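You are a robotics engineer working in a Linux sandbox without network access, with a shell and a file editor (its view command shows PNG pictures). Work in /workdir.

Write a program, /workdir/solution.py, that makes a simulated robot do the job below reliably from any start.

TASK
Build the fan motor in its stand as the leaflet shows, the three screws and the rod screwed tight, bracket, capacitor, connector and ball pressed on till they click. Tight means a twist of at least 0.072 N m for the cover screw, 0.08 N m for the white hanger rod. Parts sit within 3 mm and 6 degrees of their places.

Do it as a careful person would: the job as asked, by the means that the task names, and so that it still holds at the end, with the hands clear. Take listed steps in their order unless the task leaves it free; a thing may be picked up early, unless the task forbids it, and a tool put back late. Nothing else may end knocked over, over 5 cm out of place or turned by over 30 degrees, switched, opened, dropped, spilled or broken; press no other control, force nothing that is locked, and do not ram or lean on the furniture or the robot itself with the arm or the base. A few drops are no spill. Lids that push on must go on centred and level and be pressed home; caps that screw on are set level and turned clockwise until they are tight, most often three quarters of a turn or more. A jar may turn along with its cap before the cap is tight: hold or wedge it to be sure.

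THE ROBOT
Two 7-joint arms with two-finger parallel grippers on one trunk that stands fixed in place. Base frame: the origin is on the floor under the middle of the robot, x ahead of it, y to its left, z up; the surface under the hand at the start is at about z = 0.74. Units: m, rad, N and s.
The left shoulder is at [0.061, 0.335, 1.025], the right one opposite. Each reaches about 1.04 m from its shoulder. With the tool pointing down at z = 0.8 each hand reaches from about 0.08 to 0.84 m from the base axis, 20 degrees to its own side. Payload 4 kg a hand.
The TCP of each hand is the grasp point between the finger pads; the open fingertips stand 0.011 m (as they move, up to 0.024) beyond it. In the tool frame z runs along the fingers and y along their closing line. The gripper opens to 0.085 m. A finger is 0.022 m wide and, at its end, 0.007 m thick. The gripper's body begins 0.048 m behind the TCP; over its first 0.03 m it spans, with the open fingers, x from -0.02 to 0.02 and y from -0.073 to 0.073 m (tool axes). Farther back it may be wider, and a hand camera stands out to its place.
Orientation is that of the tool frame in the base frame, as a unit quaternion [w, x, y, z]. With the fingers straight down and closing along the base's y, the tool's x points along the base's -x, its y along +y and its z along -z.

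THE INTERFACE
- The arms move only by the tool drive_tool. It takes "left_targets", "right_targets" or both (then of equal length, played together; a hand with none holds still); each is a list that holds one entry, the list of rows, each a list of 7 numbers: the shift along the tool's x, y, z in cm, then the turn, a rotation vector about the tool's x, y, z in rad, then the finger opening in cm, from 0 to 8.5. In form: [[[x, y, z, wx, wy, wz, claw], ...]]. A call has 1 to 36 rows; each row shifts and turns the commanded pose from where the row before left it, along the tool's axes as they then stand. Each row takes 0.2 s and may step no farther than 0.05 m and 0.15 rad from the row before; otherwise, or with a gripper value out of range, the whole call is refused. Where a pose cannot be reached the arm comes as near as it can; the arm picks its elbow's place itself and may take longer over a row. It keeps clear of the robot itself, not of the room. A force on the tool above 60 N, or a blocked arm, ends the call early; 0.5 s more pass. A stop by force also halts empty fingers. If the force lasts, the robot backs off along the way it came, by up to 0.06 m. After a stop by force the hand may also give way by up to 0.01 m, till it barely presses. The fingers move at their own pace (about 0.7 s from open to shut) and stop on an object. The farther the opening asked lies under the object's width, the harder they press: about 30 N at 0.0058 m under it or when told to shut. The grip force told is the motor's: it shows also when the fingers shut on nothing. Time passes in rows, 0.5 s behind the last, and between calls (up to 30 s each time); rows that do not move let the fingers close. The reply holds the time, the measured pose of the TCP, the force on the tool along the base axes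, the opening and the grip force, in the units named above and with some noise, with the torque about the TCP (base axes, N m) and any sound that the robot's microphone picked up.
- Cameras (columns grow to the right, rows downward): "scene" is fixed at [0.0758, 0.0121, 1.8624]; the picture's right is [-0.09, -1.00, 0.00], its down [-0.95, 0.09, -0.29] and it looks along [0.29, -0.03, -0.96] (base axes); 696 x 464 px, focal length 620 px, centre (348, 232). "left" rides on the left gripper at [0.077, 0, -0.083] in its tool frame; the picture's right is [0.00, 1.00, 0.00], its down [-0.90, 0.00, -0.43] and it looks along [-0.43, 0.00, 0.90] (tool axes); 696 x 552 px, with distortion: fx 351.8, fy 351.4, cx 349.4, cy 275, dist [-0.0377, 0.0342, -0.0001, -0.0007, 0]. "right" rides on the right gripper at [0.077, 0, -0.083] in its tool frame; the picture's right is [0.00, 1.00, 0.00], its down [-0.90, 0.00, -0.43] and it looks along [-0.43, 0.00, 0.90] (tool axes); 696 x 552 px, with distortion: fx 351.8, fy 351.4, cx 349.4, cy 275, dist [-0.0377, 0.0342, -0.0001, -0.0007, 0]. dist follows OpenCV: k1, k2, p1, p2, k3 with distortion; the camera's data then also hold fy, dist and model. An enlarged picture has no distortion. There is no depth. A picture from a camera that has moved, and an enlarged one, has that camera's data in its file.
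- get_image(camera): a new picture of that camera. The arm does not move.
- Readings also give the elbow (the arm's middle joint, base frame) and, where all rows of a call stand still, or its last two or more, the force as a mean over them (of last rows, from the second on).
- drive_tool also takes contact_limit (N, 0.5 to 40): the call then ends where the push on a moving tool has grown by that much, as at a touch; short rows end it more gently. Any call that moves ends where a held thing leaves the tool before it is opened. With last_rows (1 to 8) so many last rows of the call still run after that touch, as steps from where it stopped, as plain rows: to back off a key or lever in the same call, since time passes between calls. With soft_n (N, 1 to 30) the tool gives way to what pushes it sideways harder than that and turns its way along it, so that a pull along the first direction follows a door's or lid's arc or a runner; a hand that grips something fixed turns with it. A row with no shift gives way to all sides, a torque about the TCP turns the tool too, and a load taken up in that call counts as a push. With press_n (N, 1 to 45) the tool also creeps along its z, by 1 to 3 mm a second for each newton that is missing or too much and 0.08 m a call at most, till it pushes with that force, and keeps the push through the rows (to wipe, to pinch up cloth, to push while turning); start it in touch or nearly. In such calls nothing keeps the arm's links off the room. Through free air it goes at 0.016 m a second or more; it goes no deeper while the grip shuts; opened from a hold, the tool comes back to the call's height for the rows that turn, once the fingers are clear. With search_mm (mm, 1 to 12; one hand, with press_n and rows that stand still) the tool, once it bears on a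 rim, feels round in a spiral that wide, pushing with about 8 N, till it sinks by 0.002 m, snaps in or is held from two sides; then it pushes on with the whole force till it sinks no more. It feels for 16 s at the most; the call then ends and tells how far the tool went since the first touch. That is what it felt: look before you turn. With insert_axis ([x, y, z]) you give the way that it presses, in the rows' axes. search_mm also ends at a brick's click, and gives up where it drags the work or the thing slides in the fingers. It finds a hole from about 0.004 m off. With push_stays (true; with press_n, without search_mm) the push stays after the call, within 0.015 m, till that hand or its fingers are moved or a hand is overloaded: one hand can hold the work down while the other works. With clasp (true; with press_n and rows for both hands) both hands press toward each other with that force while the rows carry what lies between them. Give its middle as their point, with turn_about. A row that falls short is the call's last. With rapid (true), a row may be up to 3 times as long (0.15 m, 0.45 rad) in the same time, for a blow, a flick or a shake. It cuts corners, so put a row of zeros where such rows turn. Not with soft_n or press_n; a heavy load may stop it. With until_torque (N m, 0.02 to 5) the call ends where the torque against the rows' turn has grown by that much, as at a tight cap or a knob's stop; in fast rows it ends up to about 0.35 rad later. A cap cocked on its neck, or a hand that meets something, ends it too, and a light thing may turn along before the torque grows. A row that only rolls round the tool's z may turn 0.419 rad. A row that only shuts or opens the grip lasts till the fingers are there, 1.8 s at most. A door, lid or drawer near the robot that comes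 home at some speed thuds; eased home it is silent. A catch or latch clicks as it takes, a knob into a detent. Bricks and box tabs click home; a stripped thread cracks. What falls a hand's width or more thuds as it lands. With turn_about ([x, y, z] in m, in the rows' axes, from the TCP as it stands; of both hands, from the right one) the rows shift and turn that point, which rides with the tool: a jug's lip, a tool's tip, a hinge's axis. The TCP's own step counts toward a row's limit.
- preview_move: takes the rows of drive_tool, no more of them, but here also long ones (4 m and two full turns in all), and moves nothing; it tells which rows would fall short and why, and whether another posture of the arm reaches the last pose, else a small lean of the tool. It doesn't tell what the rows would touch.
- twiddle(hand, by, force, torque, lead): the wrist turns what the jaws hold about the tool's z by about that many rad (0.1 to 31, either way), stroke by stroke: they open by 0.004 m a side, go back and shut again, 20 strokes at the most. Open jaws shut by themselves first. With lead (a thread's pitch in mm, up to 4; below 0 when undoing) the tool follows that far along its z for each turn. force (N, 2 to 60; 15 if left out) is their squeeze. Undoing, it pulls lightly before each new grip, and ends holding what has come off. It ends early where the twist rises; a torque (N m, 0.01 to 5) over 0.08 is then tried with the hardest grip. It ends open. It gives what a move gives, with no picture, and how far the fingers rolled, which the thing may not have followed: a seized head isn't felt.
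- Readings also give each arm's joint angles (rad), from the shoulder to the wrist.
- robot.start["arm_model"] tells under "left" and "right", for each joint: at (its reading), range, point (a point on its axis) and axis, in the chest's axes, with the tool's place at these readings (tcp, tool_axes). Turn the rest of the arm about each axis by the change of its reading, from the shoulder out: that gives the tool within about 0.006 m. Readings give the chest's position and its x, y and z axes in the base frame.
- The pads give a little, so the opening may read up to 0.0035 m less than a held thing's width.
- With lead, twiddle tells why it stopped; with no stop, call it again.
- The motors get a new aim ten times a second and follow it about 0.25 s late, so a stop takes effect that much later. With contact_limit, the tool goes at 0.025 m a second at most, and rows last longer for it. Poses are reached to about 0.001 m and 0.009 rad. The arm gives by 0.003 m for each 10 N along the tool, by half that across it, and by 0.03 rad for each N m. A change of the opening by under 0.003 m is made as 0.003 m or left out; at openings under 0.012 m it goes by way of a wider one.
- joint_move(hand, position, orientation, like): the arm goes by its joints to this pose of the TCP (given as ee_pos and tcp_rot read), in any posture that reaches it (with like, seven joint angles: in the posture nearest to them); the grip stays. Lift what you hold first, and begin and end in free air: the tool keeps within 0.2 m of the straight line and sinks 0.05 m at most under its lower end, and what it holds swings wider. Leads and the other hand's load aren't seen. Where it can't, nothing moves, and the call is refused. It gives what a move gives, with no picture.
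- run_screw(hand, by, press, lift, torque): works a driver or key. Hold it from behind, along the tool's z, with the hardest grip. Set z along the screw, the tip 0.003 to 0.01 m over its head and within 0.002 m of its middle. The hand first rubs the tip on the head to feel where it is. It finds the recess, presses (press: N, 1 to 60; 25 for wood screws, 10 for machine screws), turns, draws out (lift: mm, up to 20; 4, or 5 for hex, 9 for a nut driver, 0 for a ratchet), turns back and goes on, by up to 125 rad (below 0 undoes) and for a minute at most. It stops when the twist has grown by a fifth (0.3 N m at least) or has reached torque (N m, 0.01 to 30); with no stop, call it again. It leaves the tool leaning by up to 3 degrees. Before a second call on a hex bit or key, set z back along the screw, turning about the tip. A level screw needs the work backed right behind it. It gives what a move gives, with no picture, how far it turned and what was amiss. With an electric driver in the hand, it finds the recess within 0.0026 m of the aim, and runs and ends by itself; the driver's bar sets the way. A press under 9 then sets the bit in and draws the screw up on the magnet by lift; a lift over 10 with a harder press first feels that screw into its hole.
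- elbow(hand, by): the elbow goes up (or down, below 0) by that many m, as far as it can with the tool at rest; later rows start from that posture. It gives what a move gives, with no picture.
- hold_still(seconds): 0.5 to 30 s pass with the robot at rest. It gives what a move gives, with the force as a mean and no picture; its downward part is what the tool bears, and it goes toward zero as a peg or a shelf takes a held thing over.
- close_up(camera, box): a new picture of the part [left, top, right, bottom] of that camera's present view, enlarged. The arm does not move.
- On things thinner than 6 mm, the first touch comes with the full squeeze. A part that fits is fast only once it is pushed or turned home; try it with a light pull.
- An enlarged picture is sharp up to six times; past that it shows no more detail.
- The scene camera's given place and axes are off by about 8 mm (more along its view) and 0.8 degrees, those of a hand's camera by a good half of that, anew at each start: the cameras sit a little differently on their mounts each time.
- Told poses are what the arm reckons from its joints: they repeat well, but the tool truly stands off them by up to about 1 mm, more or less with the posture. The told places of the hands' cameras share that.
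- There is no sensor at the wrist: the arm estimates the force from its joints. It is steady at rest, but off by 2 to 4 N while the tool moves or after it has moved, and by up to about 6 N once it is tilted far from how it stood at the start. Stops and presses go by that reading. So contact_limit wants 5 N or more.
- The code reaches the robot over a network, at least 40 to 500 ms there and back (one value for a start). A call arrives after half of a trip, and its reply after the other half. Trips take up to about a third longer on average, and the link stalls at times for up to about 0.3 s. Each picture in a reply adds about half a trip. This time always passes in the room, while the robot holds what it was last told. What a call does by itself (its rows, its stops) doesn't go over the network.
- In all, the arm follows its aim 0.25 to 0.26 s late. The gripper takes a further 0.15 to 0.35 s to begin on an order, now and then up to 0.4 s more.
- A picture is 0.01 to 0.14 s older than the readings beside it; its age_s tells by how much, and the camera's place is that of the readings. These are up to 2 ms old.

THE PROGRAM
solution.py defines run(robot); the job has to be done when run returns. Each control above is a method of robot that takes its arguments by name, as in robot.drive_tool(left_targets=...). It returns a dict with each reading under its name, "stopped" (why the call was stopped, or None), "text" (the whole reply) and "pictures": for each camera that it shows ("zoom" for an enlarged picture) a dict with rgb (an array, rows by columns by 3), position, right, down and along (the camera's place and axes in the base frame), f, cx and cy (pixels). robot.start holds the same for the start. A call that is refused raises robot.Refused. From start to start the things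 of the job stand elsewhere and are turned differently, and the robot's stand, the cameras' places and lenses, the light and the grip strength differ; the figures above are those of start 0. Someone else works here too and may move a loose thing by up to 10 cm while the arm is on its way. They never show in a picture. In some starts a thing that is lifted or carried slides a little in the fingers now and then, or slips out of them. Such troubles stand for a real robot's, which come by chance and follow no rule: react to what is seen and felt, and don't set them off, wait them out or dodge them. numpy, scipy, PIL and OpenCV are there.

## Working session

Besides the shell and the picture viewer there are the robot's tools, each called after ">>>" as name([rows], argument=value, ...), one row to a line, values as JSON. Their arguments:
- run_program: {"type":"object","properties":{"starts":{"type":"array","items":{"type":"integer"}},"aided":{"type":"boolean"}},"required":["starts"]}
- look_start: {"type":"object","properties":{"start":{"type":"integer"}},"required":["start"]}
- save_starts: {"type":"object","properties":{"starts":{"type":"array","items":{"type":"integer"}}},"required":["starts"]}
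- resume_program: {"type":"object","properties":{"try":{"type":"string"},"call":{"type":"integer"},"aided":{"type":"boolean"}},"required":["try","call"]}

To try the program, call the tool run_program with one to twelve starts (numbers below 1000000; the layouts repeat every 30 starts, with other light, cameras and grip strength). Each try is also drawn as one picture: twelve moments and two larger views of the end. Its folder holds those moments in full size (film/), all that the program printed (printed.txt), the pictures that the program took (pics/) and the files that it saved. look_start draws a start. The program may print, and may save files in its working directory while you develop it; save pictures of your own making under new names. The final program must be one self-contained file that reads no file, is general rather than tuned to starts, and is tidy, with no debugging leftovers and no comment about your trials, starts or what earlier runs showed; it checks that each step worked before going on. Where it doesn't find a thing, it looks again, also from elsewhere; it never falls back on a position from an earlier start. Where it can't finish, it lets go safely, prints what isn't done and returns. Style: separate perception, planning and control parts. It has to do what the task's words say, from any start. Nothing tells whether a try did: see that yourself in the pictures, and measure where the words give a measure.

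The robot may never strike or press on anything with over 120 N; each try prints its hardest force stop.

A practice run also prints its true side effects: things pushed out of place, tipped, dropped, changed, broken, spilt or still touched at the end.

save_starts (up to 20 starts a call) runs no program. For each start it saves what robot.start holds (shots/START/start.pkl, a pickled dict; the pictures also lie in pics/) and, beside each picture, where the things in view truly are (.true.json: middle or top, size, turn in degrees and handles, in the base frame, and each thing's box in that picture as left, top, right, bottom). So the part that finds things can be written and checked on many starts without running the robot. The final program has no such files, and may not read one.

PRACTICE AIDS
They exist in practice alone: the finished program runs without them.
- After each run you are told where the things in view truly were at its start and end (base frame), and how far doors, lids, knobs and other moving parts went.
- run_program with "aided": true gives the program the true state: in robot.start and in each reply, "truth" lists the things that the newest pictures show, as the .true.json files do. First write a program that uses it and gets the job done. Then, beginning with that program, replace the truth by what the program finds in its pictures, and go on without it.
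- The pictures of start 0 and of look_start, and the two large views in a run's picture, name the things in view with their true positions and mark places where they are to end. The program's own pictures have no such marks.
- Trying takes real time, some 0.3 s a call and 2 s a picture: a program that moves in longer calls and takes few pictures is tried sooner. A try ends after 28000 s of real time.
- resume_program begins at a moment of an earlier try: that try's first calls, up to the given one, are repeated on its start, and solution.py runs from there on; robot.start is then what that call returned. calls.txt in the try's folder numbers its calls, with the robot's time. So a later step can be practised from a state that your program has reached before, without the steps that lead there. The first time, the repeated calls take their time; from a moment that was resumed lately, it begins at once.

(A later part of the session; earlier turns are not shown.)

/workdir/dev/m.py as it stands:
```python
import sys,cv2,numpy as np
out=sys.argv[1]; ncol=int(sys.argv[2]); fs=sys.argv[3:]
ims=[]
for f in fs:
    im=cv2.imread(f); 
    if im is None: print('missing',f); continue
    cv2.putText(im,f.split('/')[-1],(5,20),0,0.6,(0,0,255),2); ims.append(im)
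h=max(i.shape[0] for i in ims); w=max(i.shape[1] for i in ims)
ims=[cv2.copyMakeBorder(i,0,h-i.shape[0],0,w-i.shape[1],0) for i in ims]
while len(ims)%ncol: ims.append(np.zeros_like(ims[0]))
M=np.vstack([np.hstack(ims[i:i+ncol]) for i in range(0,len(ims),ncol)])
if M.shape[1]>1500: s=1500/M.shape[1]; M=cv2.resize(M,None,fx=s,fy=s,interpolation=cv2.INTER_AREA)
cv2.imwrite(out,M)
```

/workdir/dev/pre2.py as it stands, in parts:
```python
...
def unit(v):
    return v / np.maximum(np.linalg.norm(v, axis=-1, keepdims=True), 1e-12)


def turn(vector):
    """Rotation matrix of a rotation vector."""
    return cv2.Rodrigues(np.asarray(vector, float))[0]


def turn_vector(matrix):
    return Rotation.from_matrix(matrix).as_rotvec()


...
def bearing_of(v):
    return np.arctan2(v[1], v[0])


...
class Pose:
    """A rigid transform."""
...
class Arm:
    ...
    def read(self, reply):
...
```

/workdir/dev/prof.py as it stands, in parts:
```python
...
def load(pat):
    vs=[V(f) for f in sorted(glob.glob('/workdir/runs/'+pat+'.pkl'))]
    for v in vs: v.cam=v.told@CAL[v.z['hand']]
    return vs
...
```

>>> resume_program(try="017_start0", call=392, aided=true)

```text
start 0: the program ran to its end; ended at 943 s after 108 calls; force stops 1, the hardest at 69 N; side effects: cf board left is still touched; picture: runs/019_start0/film.png
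truly, at the start (base frame, m): ball bearing middle [0.338, 0.163, 0.753], turned -90.0 degrees; rotor ring middle [0.403, 0.383, 0.755], turned -90.0 degrees; wound stator middle [0.634, 0.405, 0.792], turned 64.0 degrees; brass spacer middle [0.338, 0.298, 0.753], turned -90.0 degrees; ball bearing middle [0.338, 0.233, 0.753], turned -90.0 degrees; upper motor cover middle [0.517, 0.218, 0.766], turned -90.0 degrees; black collar middle [0.339, -0.338, 0.757], turned 119.0 degrees; white bell cover middle [0.563, -0.178, 0.783], turned -90.0 degrees; cover screw middle [0.401, -0.124, 0.752], turned 44.0 degrees; cover screw middle [0.338, -0.183, 0.758], turned -90.0 degrees; cover screw middle [0.324, -0.245, 0.752], turned 39.0 degrees; clip bracket middle [0.463, -0.168, 0.755], turned -90.0 degrees; black box capacitor middle [0.463, -0.248, 0.761], turned -90.0 degrees; blue connector middle [0.514, -0.264, 0.757], turned -25.0 degrees; white hanger rod middle [0.578, -0.283, 0.807], turned -90.0 degrees; black hanger ball middle [0.596, -0.419, 0.759], turned -119.0 degrees
truly, at the end (base frame, m): upper motor cover middle [0.477, 0.008, 0.799], turned -90.0 degrees; white bell cover middle [0.468, 0.008, 0.859], turned -87.0 degrees; cover screw middle [0.4, -0.124, 0.751], turned 101.0 degrees; cover screw middle [0.429, -0.06, 0.787], turned 2.0 degrees; cover screw middle [0.324, -0.246, 0.751], turned -18.0 degrees; clip bracket middle [0.468, 0.008, 0.839], turned -68.0 degrees; white hanger rod middle [0.468, 0.008, 0.906], turned -64.0 degrees; black hanger ball middle [0.468, 0.008, 0.958], turned -147.0 degrees; motor parts board middle [0.495, 0.328, 0.75], turned -97.0 degrees; lower motor cover middle [0.477, 0.008, 0.766], turned -90.0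 degrees; motor stand middle [0.468, 0.007, 0.759], turned -90.0 degrees; yellow screwdriver middle [0.396, -0.252, 0.768], turned 90.0 degrees; hanger parts board middle [0.463, -0.283, 0.752], turned -90.0 degrees; fan motor leaflet middle [0.768, 0.079, 0.873], turned -92.0 degrees
-0.4  0.6  0.8] M [ 0.07 -0.48 -0.11] open 0.0216 29.7 stop None []
[ 1.321  0.916  1.368  1.37  -0.89   1.536 -2.03 ] [0.154, -0.006, 1.2759] ['stops so far: 1']
twist -0.09000000000000001
[(' bracket', [0.467, 0.008, 0.839], 113.0, 0), ('nger rod', [0.467, 0.008, 0.906], 118.0, 0)]
stroke t 858.3 p [467.6   8.9 951. ] F [0.4 0.2 3.2] M [ 0.05 -0.25 -0.1 ] open 0.0216 29.7 stop None []
[ 1.323  0.915  1.37   1.375 -0.892  1.531 -2.026] [0.1531, -0.006, 1.2769] ['stops so far: 1']
twist 0.1
[(' bracket', [0.467, 0.008, 0.839], -69.0, 0), ('nger rod', [0.467, 0.008, 0.906], -64.0, 0)]
MOVE left [ 0.5145 -0.0969  0.9073] [-0.0783  0.3089  0.0661] None
MOVE left [0.4  0.35 1.  ] [ 0.1751  0.0817 -0.2318] stopped in row 20 (left hand): the force on the tool passed its limit at 69 N (the readings are from after the stop); the commanded pose is now the measured one
gripped t 889.9 p [ 562.5 -178.1  831.7] F [ 0.1  0.7 -1.2] M [ 0.    0.06 -0.07] open 0.032 29.6 stop None []
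bell t 901.9 p [467.7   8.2 918.3] F [-2.   0.  -0.8] M [-0.03 -0.22  0.01] open 0.032 29.8 stop None []
['stops so far: 2, the hardest at 69 N']
[('ll cover', [0.468, 0.009, 0.869], -90.0, 0)]
['stops so far: 2, the hardest at 69 N']
[('ll cover', [0.468, 0.008, 0.859], -88.0, 0)]
gripped t 916.6 p [ 595.9 -418.1  779.4] F [-0.1  1.2 -1. ] M [-0.08 -0.07 -0.09] open 0.0467 30.2 stop None []
above t 925.2 p [ 468.9    8.1 1003. ] F [ 0.1  1.2 -0.2] M [-0.1   0.01 -0.09] open 0.0467 29.7 stop None []
down (want 977.2) t 928.4 p [469.4   8.5 979. ] F [0.4 0.  0.5] M [ 0.    0.01 -0.04] open 0.0467 29.8 stop stopped in row 6 (right hand): the force on the tool changed by as much as was asked; the commanded pose now lies on the row's line, as far along as the tool got []
['stops so far: 2, the hardest at 69 N', "stopped in row 6 (right hand): the force on the tool changed by as much as was asked; the commanded pose now lies on the row's line, as far along as the tool got"]
press 10 t 930.9 p [469.6   8.4 978.9] F [ 0.  -0.3  8.4] M [-0.17  0.17 -0.12] open 0.0467 30.2 stop None []
['stops so far: 2, the hardest at 69 N']
press 20 t 933.5 p [470.5   8.8 977.7] F [-0.2 -1.3 19.8] M [-0.14  0.1  -0.05] open 0.0467 29.5 stop None []
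['heard: snap', 'stops so far: 2, the hardest at 69 N']
press 30 t 936.0 p [471.4   9.  962.2] F [-0.9 -0.3 21.2] M [-0.18  0.02 -0.13] open 0.0467 29.0 stop None []
['stops so far: 2, the hardest at 69 N']
MOVE right [0.4678 0.008  1.02  ] [-0.0019  0.     -0.0141] None
```

```bash
cd /workdir; head -40 runs/019_start0/printed.txt | cut -c1-220; python3 dev/m.py pics/a.png 4 runs/019_start0/{hold,bell_above,bell_down,ball_above,ball_down,ball_after,final}.png
```

```text
stroke t 706.4 p [467.7   7.6 960.1] F [0.7 0.3 2.3] M [-0.09 -0.37 -0.12] open 0.0216 29.5 stop None []
[ 1.316  0.901  1.367  1.353 -0.873  1.55  -2.037] [0.1538, -0.01, 1.2812] ['stops so far: 1']
stroke t 719.4 p [467.3   7.4 959.6] F [ 0.6 -0.3  2.4] M [-0.07  0.04 -0.12] open 0.0216 29.6 stop None []
[ 1.325  0.918  1.401  1.361 -0.901  1.564 -2.026] [0.152, -0.0049, 1.275] ['stops so far: 1']
stroke t 732.4 p [467.3   8.  957.8] F [-0.3  0.1  0.5] M [ 0.12 -0.32 -0.08] open 0.0216 29.7 stop None []
[ 1.318  0.899  1.356  1.358 -0.867  1.539 -2.044] [0.153, -0.01, 1.282] ['stops so far: 1']
stroke t 745.5 p [467.1   7.3 957. ] F [-0.5 -0.4  2.5] M [-0.12 -0.01 -0.12] open 0.0216 29.3 stop None []
[ 1.311  0.881  1.325  1.361 -0.846  1.52  -2.061] [0.1551, -0.0151, 1.2868] ['stops so far: 1']
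stroke t 758.8 p [467.5   7.8 955.3] F [ 0.8  1.  -1. ] M [-0.14 -0.12  0.06] open 0.0216 29.9 stop None []
[ 1.311  0.881  1.321  1.365 -0.846  1.513 -2.058] [0.154, -0.015, 1.287] ['stops so far: 1']
stroke t 771.8 p [467.3   7.3 954.4] F [0.3 1.4 3.2] M [-0.13 -0.09 -0.19] open 0.0221 29.5 stop None []
[ 1.321  0.915  1.381  1.368 -0.894  1.545 -2.03 ] [0.153, -0.0059, 1.2768] ['stops so far: 1']
stroke t 785.0 p [467.9   8.2 952.9] F [ 0.4  0.9 -1.1] M [ 0.   -0.24 -0.17] open 0.0221 29.9 stop None []
[ 1.306  0.881  1.307  1.361 -0.841  1.508 -2.065] [0.156, -0.0151, 1.288] ['stops so far: 1']
[(' bracket', [0.467, 0.009, 0.839], -96.0, 1), ('nger rod', [0.468, 0.009, 0.906], 63.0, 1)]
stroke t 798.8 p [467.2   7.  952.4] F [0.8 0.1 1.7] M [-0.18 -0.2  -0.14] open 0.0221 29.0 stop None []
[ 1.323  0.915  1.377  1.375 -0.892  1.538 -2.025] [0.1532, -0.0061, 1.2772] ['stops so far: 1']
twist 0.019999999999999997
[(' bracket', [0.467, 0.008, 0.839], 114.0, 0), ('nger rod', [0.467, 0.008, 0.906], 125.0, 0)]
MOVE left [ 0.5145 -0.0969  0.9073] [-0.0784  0.3098  0.0647] None
MOVE left [ 0.4961 -0.0555  0.8561] [-0.0848  0.2665  0.0525] None
left at t 816.0 p [407.3 220.7 881.5] F [-0.6 -1.4  1.3] M [ 0.13 -0.08  0.07] open 0.0536 0.1 stop None []
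[ 0.325  0.543 -0.227  1.792  0.347  1.131 -1.688] ['stops so far: 1']
left shut t 818.0 p [407.2 220.6 881.4] F [-0.4 -1.4  1.2] M [ 0.12 -0.05  0.08] open 0.0 19.7 stop None []
stroke t 827.9 p [467.9   8.5 951.8] F [ 1.2 -0.2  2.1] M [ 0.12 -0.08  0.07] open 0.0216 29.7 stop None []
[ 1.321  0.913  1.372  1.374 -0.894  1.534 -2.028] [0.153, -0.006, 1.2772] ['stops so far: 1']
twist -0.07
[(' bracket', [0.467, 0.008, 0.839], -65.0, 0), ('nger rod', [0.467, 0.008, 0.906], -58.0, 0)]
stroke t 843.2 p [467.7   8.7 951.1] F [-0.4  0.6  0.8] M [ 0.07 -0.48 -0.11] open 0.0216 29.7 stop None []
[ 1.321  0.916  1.368  1.37  -0.89   1.536 -2.03 ] [0.154, -0.006, 1.2759] ['stops so far: 1']
twist -0.09000000000000001
[(' bracket', [0.467, 0.008, 0.839], 113.0, 0), ('nger rod', [0.467, 0.008, 0.906], 118.0, 0)]
stroke t 858.3 p [467.6   8.9 951. ] F [0.4 0.2 3.2] M [ 0.05 -0.25 -0.1 ] open 0.0216 29.7 stop None []
[ 1.323  0.915  1.37   1.375 -0.892  1.531 -2.026] [0.1531, -0.006, 1.2769] ['stops so far: 1']
twist 0.1
[(' bracket', [0.467, 0.008, 0.839], -69.0, 0), ('nger rod', [0.467, 0.008, 0.906], -64.0, 0)]
MOVE left [ 0.5145 -0.0969  0.9073] [-0.0783  0.3089  0.0661] None
MOVE left [0.4  0.35 1.  ] [ 0.1751  0.0817 -0.2318] stopped in row 20 (left hand): the force on the tool passed its limit at 69 N (the readings are from after the stop); the commanded pose is now the measured one
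gripped t 889.9 p [ 562.5 -178.1  831.7] F [ 0.1  0.7 -1.2] M [ 0.    0.06 -0.07] open 0.032 29.6 stop None []
bell t 901.9 p [467.7   8.2 918.3] F [-2.   0.  -0.8] M [-0.03 -0.22  0.01] open 0.032 29.8 stop None []
```

View /workdir/pics/a.png

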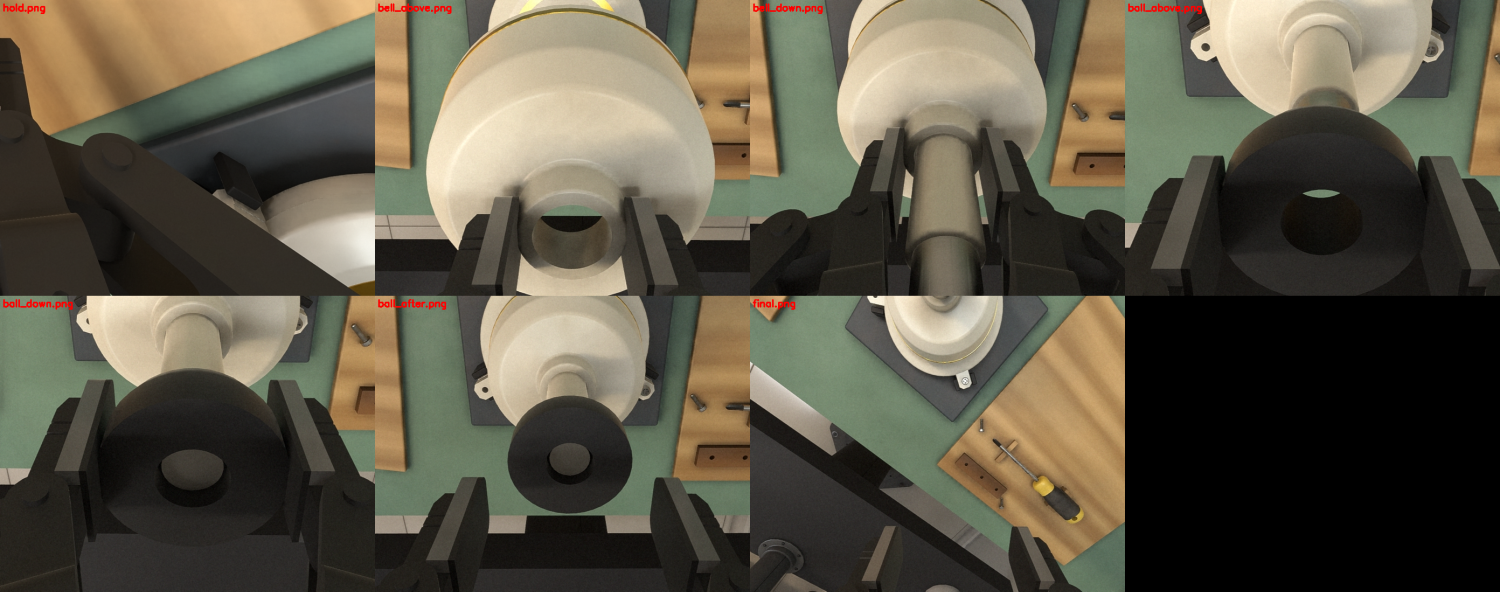

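```bash
cd /workdir; cat > /tmp/t.py <<'EOF'
import pickle,numpy as np,json,cv2
for s in range(30):
    d=pickle.load(open(f'shots/{s}/start.pkl','rb'))
    T=json.load(open([f for f in __import__('glob').glob(f'shots/{s}/pics/*scene.true.json')][0]))['things']
    ring=[t for t in T if 'ring' in t['name'] and 'rotor' in t['name']]
    o=np.array(ring[0]['centre'][:2])-[-.047,.383] if ring else None
    print(s,np.round(o,2) if o is not None else None,'L',np.round(d['left_ee_pos'],2),np.round(d['left_elbow'],2),'R',np.round(d['right_ee_pos'],2),np.round(d['right_elbow'],2),np.round(d['right_joint angles'][:3],1),np.round(d['left_joint angles'][:3],1),np.round(d['chest position'],3))
print(d.keys()); print(d['arm_model'])
EOF
python3 /tmp/t.py; python3 dev/m.py pics/a.png 4 shots/{1,2,7,9,11,14,15,17,18,23,24,26}/pics/000_scene.png
```

```text
0 [0.45 0.  ] L [0.44 0.11 1.07] [0.2  0.3  1.42] R [ 0.41 -0.36  1.1 ] [ 0.15 -0.55  1.37] [ 1.9 -0.6  1.3] [ 0.2  0.3 -0.4] [ 0.    -0.     1.025]
1 [0.55 0.15] L [0.45 0.31 1.1 ] [0.17 0.45 1.42] R [ 0.51 -0.18  1.02] [ 0.27 -0.37  1.39] [-0.2  0.5 -0.8] [-0.8  0.4 -1.2] [0.    0.    1.025]
2 [0.55 0.1 ] L [0.49 0.24 1.06] [0.21 0.38 1.41] R [ 0.51 -0.18  1.01] [ 0.27 -0.38  1.39] [-0.2  0.6 -0.8] [-0.3  0.4 -0.7] [0.    0.    1.025]
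3 [0.55 0.  ] L [0.45 0.11 1.08] [0.2  0.3  1.42] R [ 0.53 -0.26  1.  ] [ 0.27 -0.43  1.37] [-0.4  0.6 -0.9] [ 0.2  0.4 -0.4] [-0.    -0.     1.025]
4 [0.4 0. ] L [0.44 0.12 1.05] [0.22 0.32 1.42] R [ 0.42 -0.34  1.07] [ 0.19 -0.55  1.36] [ 2.1 -0.7  1.4] [ 0.1  0.4 -0.6] [0.    0.    1.025]
5 [0.5  0.05] L [0.53 0.14 1.03] [0.29 0.34 1.38] R [ 0.47 -0.27  1.05] [ 0.23 -0.47  1.38] [-0.7  0.6 -1.3] [ 0.   0.6 -0.7] [ 0.    -0.     1.025]
6 [ 0.45 -0.05] L [ 0.38 -0.01  1.02] [0.2  0.24 1.41] R [ 0.48 -0.41  1.06] [ 0.2  -0.26  1.42] [0.5 0.4 1. ] [ 0.6  0.4 -0.4] [ 0.    -0.     1.025]
7 [0.45 0.15] L [0.5  0.22 1.03] [0.22 0.36 1.41] R [ 0.51 -0.19  1.04] [ 0.26 -0.38  1.39] [-0.2  0.5 -0.9] [-0.1  0.4 -0.6] [ 0.    -0.     1.025]
8 [0.4  0.05] L [0.45 0.08 1.04] [0.22 0.28 1.41] R [ 0.52 -0.34  1.  ] [ 0.26 -0.5   1.35] [-0.7  0.7 -1.2] [ 0.3  0.4 -0.4] [ 0.    -0.     1.025]
9 [0.4 0.1] L [0.48 0.26 1.01] [0.2  0.36 1.42] R [ 0.43 -0.17  1.1 ] [ 0.18 -0.36  1.43] [-0.2  0.3 -0.8] [-0.2  0.3 -0.4] [0.    0.    1.025]
10 [0.55 0.1 ] L [0.43 0.16 1.06] [0.22 0.38 1.41] R [ 0.51 -0.19  1.01] [ 0.27 -0.39  1.38] [-0.2  0.6 -0.9] [-0.3  0.4 -1.1] [ 0.    -0.     1.025]
11 [0.55 0.  ] L [0.43 0.16 1.1 ] [0.19 0.36 1.42] R [ 0.49 -0.23  1.05] [ 0.24 -0.42  1.39] [-0.4  0.5 -1. ] [-0.1  0.3 -0.8] [0.    0.    1.025]
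12 [0.5 0. ] L [0.45 0.11 1.03] [0.22 0.32 1.41] R [ 0.47 -0.28  1.08] [ 0.22 -0.47  1.39] [-0.7  0.6 -1.4] [ 0.1  0.4 -0.6] [-0.    -0.     1.025]
13 [0.55 0.05] L [0.44 0.12 1.06] [0.22 0.33 1.42] R [ 0.42 -0.19  1.09] [ 0.16 -0.37  1.43] [-0.3  0.3 -0.9] [ 0.   0.4 -0.7] [0.    0.    1.025]
14 [0.5  0.05] L [0.44 0.14 1.07] [0.2  0.34 1.42] R [ 0.51 -0.19  1.02] [ 0.27 -0.39  1.38] [-0.2  0.6 -0.9] [-0.   0.3 -0.7] [0.    0.    1.025]
15 [0.55 0.15] L [0.49 0.23 1.  ] [0.24 0.4  1.39] R [ 0.45 -0.08  1.03] [ 0.23 -0.3   1.41] [ 0.2  0.4 -0.5] [-0.3  0.5 -0.9] [0.    0.    1.025]
16 [0.45 0.1 ] L [0.51 0.37 1.03] [0.24 0.21 1.39] R [ 0.53 -0.13  1.03] [ 0.29 -0.33  1.38] [ 0.   0.6 -0.7] [0.6 0.5 1.2] [-0.     0.     1.025]
17 [0.6 0.1] L [0.46 0.29 1.1 ] [0.16 0.4  1.43] R [ 0.45 -0.11  1.09] [ 0.21 -0.32  1.42] [ 0.1  0.4 -0.6] [-0.5  0.3 -0.8] [ 0.    -0.     1.025]
18 [0.5  0.15] L [0.49 0.23 1.01] [0.22 0.35 1.42] R [ 0.43 -0.16  1.1 ] [ 0.18 -0.34  1.43] [-0.1  0.3 -0.7] [-0.1  0.4 -0.5] [-0.     0.     1.025]
19 [0.55 0.1 ] L [0.42 0.2  1.1 ] [0.21 0.44 1.4 ] R [ 0.48 -0.25  1.08] [ 0.23 -0.44  1.39] [-0.5  0.5 -1.2] [-0.6  0.5 -1.4] [0.    0.    1.025]
20 [0.5 0. ] L [0.54 0.08 1.06] [0.29 0.27 1.37] R [ 0.53 -0.35  1.02] [ 0.24 -0.22  1.39] [0.6 0.5 1. ] [ 0.3  0.6 -0.5] [0.    0.    1.025]
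21 [0.55 0.  ] L [0.53 0.1  1.  ] [0.3  0.3  1.37] R [ 0.46 -0.28  1.08] [ 0.22 -0.48  1.39] [-0.7  0.6 -1.4] [ 0.2  0.6 -0.5] [0.    0.    1.025]
22 [0.55 0.  ] L [0.53 0.12 1.  ] [0.29 0.32 1.38] R [ 0.48 -0.26  1.03] [ 0.24 -0.46  1.38] [-0.6  0.6 -1.2] [ 0.1  0.6 -0.6] [-0.    -0.     1.025]
23 [ 0.45 -0.05] L [0.45 0.07 1.02] [0.23 0.28 1.41] R [ 0.53 -0.46  1.02] [ 0.28 -0.27  1.38] [0.3 0.6 0.9] [ 0.3  0.4 -0.4] [-0.     0.     1.025]
24 [0.55 0.15] L [0.49 0.24 1.04] [0.21 0.37 1.42] R [ 0.45 -0.11  1.05] [ 0.22 -0.31  1.41] [ 0.1  0.4 -0.6] [-0.2  0.4 -0.6] [ 0.    -0.     1.025]
25 [0.45 0.1 ] L [0.51 0.19 1.04] [0.25 0.36 1.4 ] R [ 0.41 -0.21  1.09] [ 0.17 -0.42  1.42] [-0.6  0.4 -1.3] [-0.1  0.5 -0.7] [ 0.    -0.     1.025]
26 [0.4  0.15] L [0.41 0.21 1.09] [0.13 0.35 1.44] R [ 0.44 -0.12  1.1 ] [ 0.2  -0.32  1.42] [ 0.1  0.4 -0.6] [-0.2  0.2 -0.6] [-0.    -0.     1.024]
27 [0.55 0.  ] L [0.53 0.11 1.  ] [0.29 0.31 1.37] R [ 0.44 -0.32  1.09] [ 0.18 -0.5   1.39] [-0.9  0.5 -1.5] [ 0.1  0.6 -0.6] [-0.    -0.     1.025]
28 [0.4 0.1] L [0.46 0.29 1.01] [0.22 0.48 1.39] R [ 0.44 -0.12  1.06] [ 0.21 -0.33  1.42] [ 0.   0.4 -0.7] [-0.7  0.6 -1.3] [ 0.    -0.     1.025]
29 [0.5 0. ] L [0.45 0.1  1.05] [0.22 0.3  1.41] R [ 0.52 -0.3   1.02] [ 0.25 -0.45  1.38] [-0.5  0.6 -1. ] [ 0.2  0.4 -0.4] [0.    0.    1.025]
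dict_keys(['stopped', 'text', 'clock', 'left_ee_pos', 'left_tcp_rot', 'left_force', 'left_moment', 'left_opening', 'left_gripper_force', 'left_joint angles', 'left_elbow', 'right_ee_pos', 'right_tcp_rot', 'right_force', 'right_moment', 'right_opening', 'right_gripper_force', 'right_joint angles', 'right_elbow', 'chest position', 'chest axes', 'pictures', 'arm_model'])
{'left': {'at': [0.24609, 0.39549, -0.44436, 1.40098, 0.17104, 1.38248, 2.44625], 'range': [[-3.05433, 3.05433], [-2.19911, 2.19911], [-3.05433, 3.05433], [0.03491, 2.53073], [-3.05433, 3.05433], [-2.04204, 2.04204], [-3.05433, 3.05433]], 'point': [[0.06, 0.33, -0.1284], [0.0613, 0.3352, 0.0], [0.1415, 0.3217, 0.1941], [0.2162, 0.297, 0.3893], [0.37, 0.1613, 0.3514], [0.45, 0.0948, 0.3316], [0.4502, 0.0949, 0.1642]], 'axis': [[0.0, 0.0, -1.0], [0.2435, 0.9699, 0.0], [0.3736, -0.0938, 0.9228], [0.6046, 0.7791, -0.1656], [0.7564, -0.6268, -0.1869], [0.6383, 0.7698, 0.0017], [0.0014, 0.0011, -1.0]], 'slides': [False, False, False, False, False, False, False], 'tcp': [0.4503, 0.095, 0.0221], 'tool_axes': [[-1.0, -0.0031, -0.0014], [-0.0031, 1.0, 0.0011], [0.0014, 0.0011, -1.0]]}, 'right': {'at': [-0.54489, 0.58032, -1.04563, 1.42995, 0.50213, 1.41354, 2.63545], 'range': [[-3.05433, 3.05433], [-2.19911, 2.19911], [-3.05433, 3.05433], [0.03491, 2.53073], [-3.05433, 3.05433], [-2.04204, 2.04204], [-3.05433, 3.05433]], 'point': [[0.06, -0.33, -0.1284], [0.0572, -0.3346, 0.0], [0.1526, -0.3998, 0.1759], [0.2489, -0.4545, 0.3549], [0.4269, -0.3498, 0.3257], [0.5184, -0.299, 0.3093], [0.5187, -0.2989, 0.1418]], 'axis': [[0.0, 0.0, 1.0], [0.5183, 0.8552, 0.0], [-0.4689, 0.2842, -0.8363], [-0.3591, 0.8037, 0.4744], [-0.8648, -0.4777, 0.1548], [-0.4837, 0.8752, -0.0012], [-0.0021, 0.0002, 1.0]], 'slides': [False, False,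 False, False, False, False, False], 'tcp': [0.519, -0.2989, -0.0002], 'tool_axes': [[-1.0, 0.0012, -0.0021], [0.0012, 1.0, -0.0002], [0.0021, -0.0002, -1.0]]}}
```

View /workdir/pics/a.png

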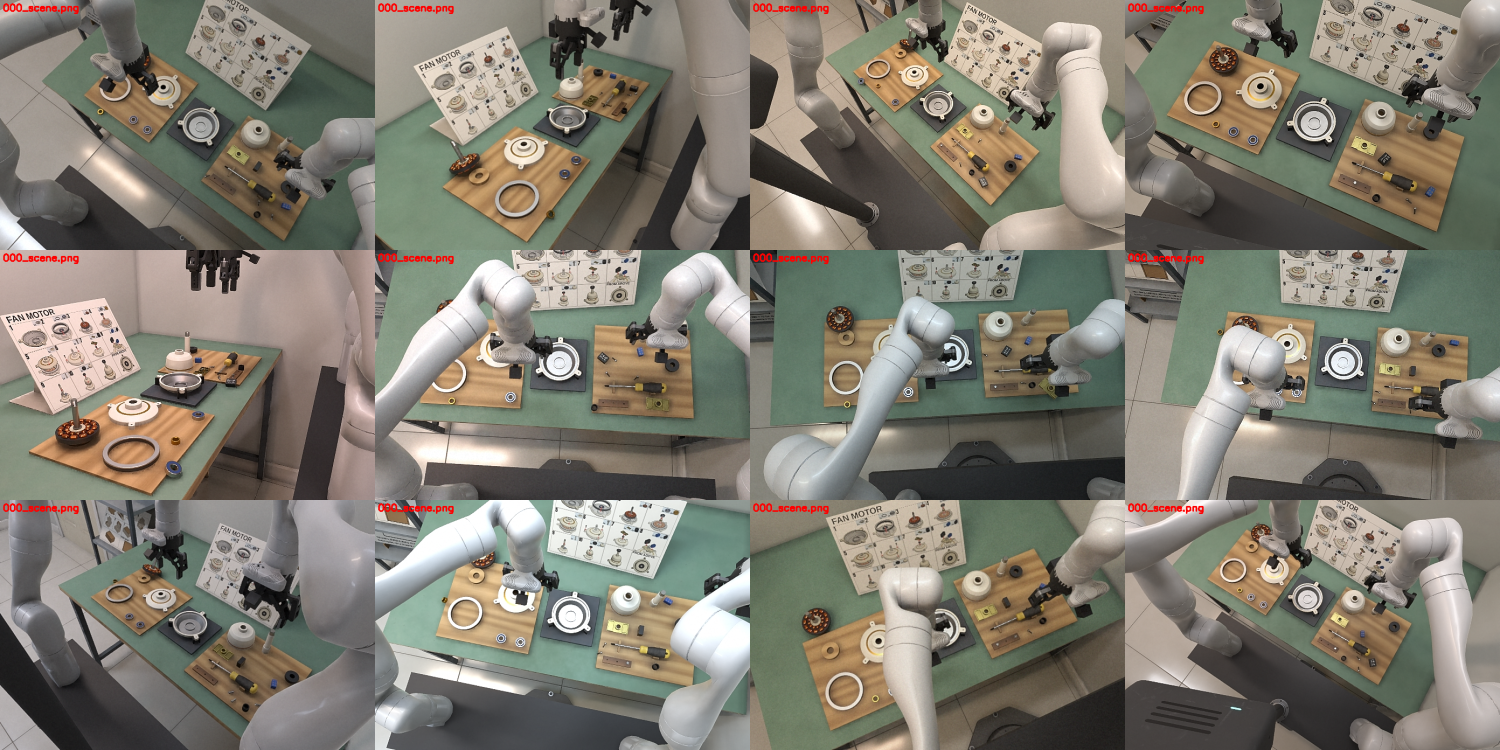

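```bash
cd /workdir; cat > dev/kin.py <<'EOF'
exec(open('/workdir/dev/ana0.py').read())
AM=pickle.load(open('/workdir/shots/0/start.pkl','rb'))['arm_model']
def fk(hand,q):
    m=AM[hand]; T=Pose([0,0,1.025]); ax=[];pt=[]
    for a,p,u,v in zip(m['at'],m['point'],m['axis'],q):
        p=np.array(p);u=unit(np.array(u)); ax.append(T.R@u); pt.append(T@p)
        R=turn(u*(v-a)); T=T@Pose(p-R@p,R)
    U,_,W=np.linalg.svd(np.array(m['tool_axes']).T)
    return T@Pose(m['tcp'],U@W),np.array(pt),np.array(ax)
def ik(hand,q,goal,n=20):
    q=np.array(q,float)
    for k in range(n):
        T,pt,ax=fk(hand,q); J=np.vstack([np.cross(ax,T.p-pt).T,ax.T])
        e=np.r_[goal.p-T.p,turn_vector(goal.R@T.R.T)]
        q+=np.linalg.pinv(J)@e
    return q
EOF
cat > /tmp/t.py <<'EOF'
exec(open('/workdir/dev/kin.py').read())
q=np.array([1.321,0.915,1.381,1.368,-0.894,1.545,-2.03]); T,pt,_=fk('right',q); print(T.p,pt[3],bearing_of(T.R[:,0]))
for k in range(13):
    T=T@Pose(R=turn(-Z*0.4)); 
    for j in (0.75,0.5,0.25,0): q=ik('right',q,T@Pose(R=turn(Z*0.4*j)),3)
    print(np.round(q,2),np.round(fk('right',q)[1][3],3),round(bearing_of(T.R[:,0]),2))
import glob
for f in sorted(glob.glob('runs/008_start0/cal_*.pkl'))[:9]:
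    z=pickle.load(open(f,'rb')); print(z['joints'],np.round(z['tool'][0],3),round(bearing_of(z['tool'][1][:,0]),2))
for f in ['s0_0','s0_1','s1_0','s4_0','s4_1']:
    z=pickle.load(open('runs/016_start0/%s.pkl'%f,'rb')); print(z['joints'],np.round(fk('right',z['joints'])[1][3],3),round(bearing_of(z['tool'][1][:,0]),2))
EOF
python3 /tmp/t.py
```

```text
[0.4683 0.0073 0.9548] [ 0.1537 -0.0058  1.2766] -2.0038608365381947
[ 1.31  0.87  1.3   1.37 -0.84  1.5  -1.67] [ 0.155 -0.017  1.29 ] -1.6
[ 1.29  0.83  1.22  1.37 -0.78  1.46 -1.31] [ 0.158 -0.03   1.304] -1.2
[ 1.26  0.79  1.14  1.37 -0.71  1.42 -0.95] [ 0.162 -0.043  1.316] -0.8
[ 1.23  0.76  1.05  1.36 -0.65  1.38 -0.59] [ 0.166 -0.057  1.327] -0.4
[ 1.19  0.72  0.95  1.36 -0.59  1.35 -0.24] [ 0.172 -0.071  1.337] -0.0
[ 1.15  0.69  0.86  1.36 -0.52  1.32  0.11] [ 0.178 -0.084  1.346] 0.4
[ 1.11  0.67  0.76  1.36 -0.46  1.29  0.46] [ 0.185 -0.097  1.353] 0.8
[ 1.06  0.65  0.66  1.36 -0.4   1.27  0.82] [ 0.192 -0.11   1.359] 1.2
[ 1.01  0.63  0.56  1.35 -0.34  1.25  1.17] [ 0.199 -0.122  1.364] 1.6
[ 0.95  0.61  0.46  1.35 -0.28  1.24  1.52] [ 0.206 -0.134  1.368] 2.0
[ 0.9   0.6   0.37  1.35 -0.22  1.23  1.88] [ 0.214 -0.146  1.371] 2.4
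[ 0.84  0.59  0.27  1.35 -0.16  1.22  2.23] [ 0.222 -0.157  1.373] 2.8
[ 0.79  0.59  0.17  1.34 -0.1   1.21  2.59] [ 0.23  -0.167  1.374] -3.09
[ 0.651  0.632 -0.065  1.419  0.04   1.086 -2.374] [0.467 0.007 0.911] -1.65
[ 0.548  0.653 -0.244  1.403  0.162  1.107 -1.691] [0.466 0.008 0.91 ] -0.87
[ 0.534  0.654 -0.269  1.401  0.18   1.11  -0.908] [0.467 0.008 0.911] -0.08
[ 0.482  0.667 -0.361  1.401  0.244  1.117 -0.176] [0.467 0.008 0.911] 0.7
[ 0.661  0.635 -0.047  1.412  0.03   1.094  0.778] [0.468 0.008 0.911] 1.49
[ 0.545  0.653 -0.253  1.401  0.175  1.108  1.443] [0.467 0.008 0.911] 2.27
[ 0.536  0.651 -0.265  1.41   0.176  1.1    2.231] [0.467 0.008 0.911] 3.06
[ 0.888  0.646  0.34   1.417 -0.225  1.121  0.188] [0.467 0.008 0.911] 0.7
[ 0.876  0.702  0.318  1.491 -0.244  0.984  0.201] [0.468 0.007 0.861] 0.69
[-0.091  1.307 -1.55   1.754  1.316  1.501  0.965] [ 0.462 -0.378  1.141] 2.62
[-0.002  0.977 -1.133  1.777  1.011  1.093 -2.035] [ 0.406 -0.34   1.265] -0.53
[-0.093  1.318 -1.562  1.754  1.321  1.511  0.962] [ 0.463 -0.379  1.136] 2.62
[-0.082  1.374 -1.627  1.751  1.363  1.587  0.934] [ 0.469 -0.376  1.114] 2.61
[-0.035  1.084 -1.283  1.777  1.131  1.225 -2.128] [ 0.428 -0.353  1.227] -0.54
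```

```bash
cd /workdir; ls; ls src runs; cat src/a_math.py
```

```text
dev
mont.py
pics
runs
shots
solution.py
src
start0
tab.py
tab.txt
tab2.py
runs:
002_start1
004_start0
005_start0
006_start0
007_start0
008_start0
009_start0
010_start0
011_start0
012_start0
013_start0
014_start0
015_start0
016_start0
017_start0
018_start0
019_start0

src:
a_math.py
import itertools
from collections import namedtuple

import cv2
import numpy as np
from scipy import ndimage
from scipy.spatial.transform import Rotation

MM = 0.001
DEG = np.pi / 180
X, Y, Z = np.eye(3)


# ======================================================================================
# Geometry
# ======================================================================================

def unit(v):
    return v / np.maximum(np.linalg.norm(v, axis=-1, keepdims=True), 1e-12)


def turn(vector):
    """Rotation matrix of a rotation vector."""
    return cv2.Rodrigues(np.asarray(vector, float))[0]


def turn_vector(matrix):
    return Rotation.from_matrix(matrix).as_rotvec()


def wrap(angle, period=2 * np.pi):
    return (angle + period / 2) % period - period / 2


def heading(angle):
    return np.array([np.cos(angle), np.sin(angle), 0.0])


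def bearing_of(v):
    return np.arctan2(v[1], v[0])


def angle_between(a, b):
    return np.arccos(np.clip(unit(a) @ unit(b), -1, 1))


def swing(a, b):
    """The smallest rotation that takes direction a to direction b."""
    axis = np.cross(a, b)
    if np.linalg.norm(axis) < 1e-9:
        axis = np.cross(a, X if abs(a[0]) < 0.9 else Y)
    return turn(unit(axis) * angle_between(a, b))


class Pose:
    """A rigid transform."""

    def __init__(self, p=(0, 0, 0), R=None):
        self.p = np.array(p, float)
        self.R = np.eye(3) if R is None else np.array(R, float)

    def __matmul__(self, other):
        if isinstance(other, Pose):
            return Pose(self.p + self.R @ other.p, self.R @ other.R)
        return np.asarray(other) @ self.R.T + self.p

    def inv(self):
        return Pose(-self.R.T @ self.p, self.R.T)

    def shifted(self, step):
        return Pose(self.p + step, self.R)

    def turned(self, R, about):
        return Pose(about + R @ (self.p - about), R @ self.R)

    @property
    def axis(self):
        return self.R[:, 2]

    @property
    def tilt(self):
        return angle_between(self.axis, Z)

    @property
    def yaw(self):
        return bearing_of((swing(self.axis, Z) @ self.R)[:, 0])


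def upright(p, yaw=0.0):
    return Pose(p, turn(Z * yaw))


def pointing_down(p, bearing):
    """Tool pose with the fingers straight down and the camera on the side of the bearing."""
    return Pose(p, turn(Z * bearing) @ np.diag([1.0, -1.0, -1.0]))
```

```bash
cd /workdir; cat arm2.py; cat mech.py; cat ana0.py; cat kin.py; cat m.py
```

```text
cat: arm2.py: No such file or directory
cat: mech.py: No such file or directory
cat: ana0.py: No such file or directory
cat: kin.py: No such file or directory
cat: m.py: No such file or directory
```

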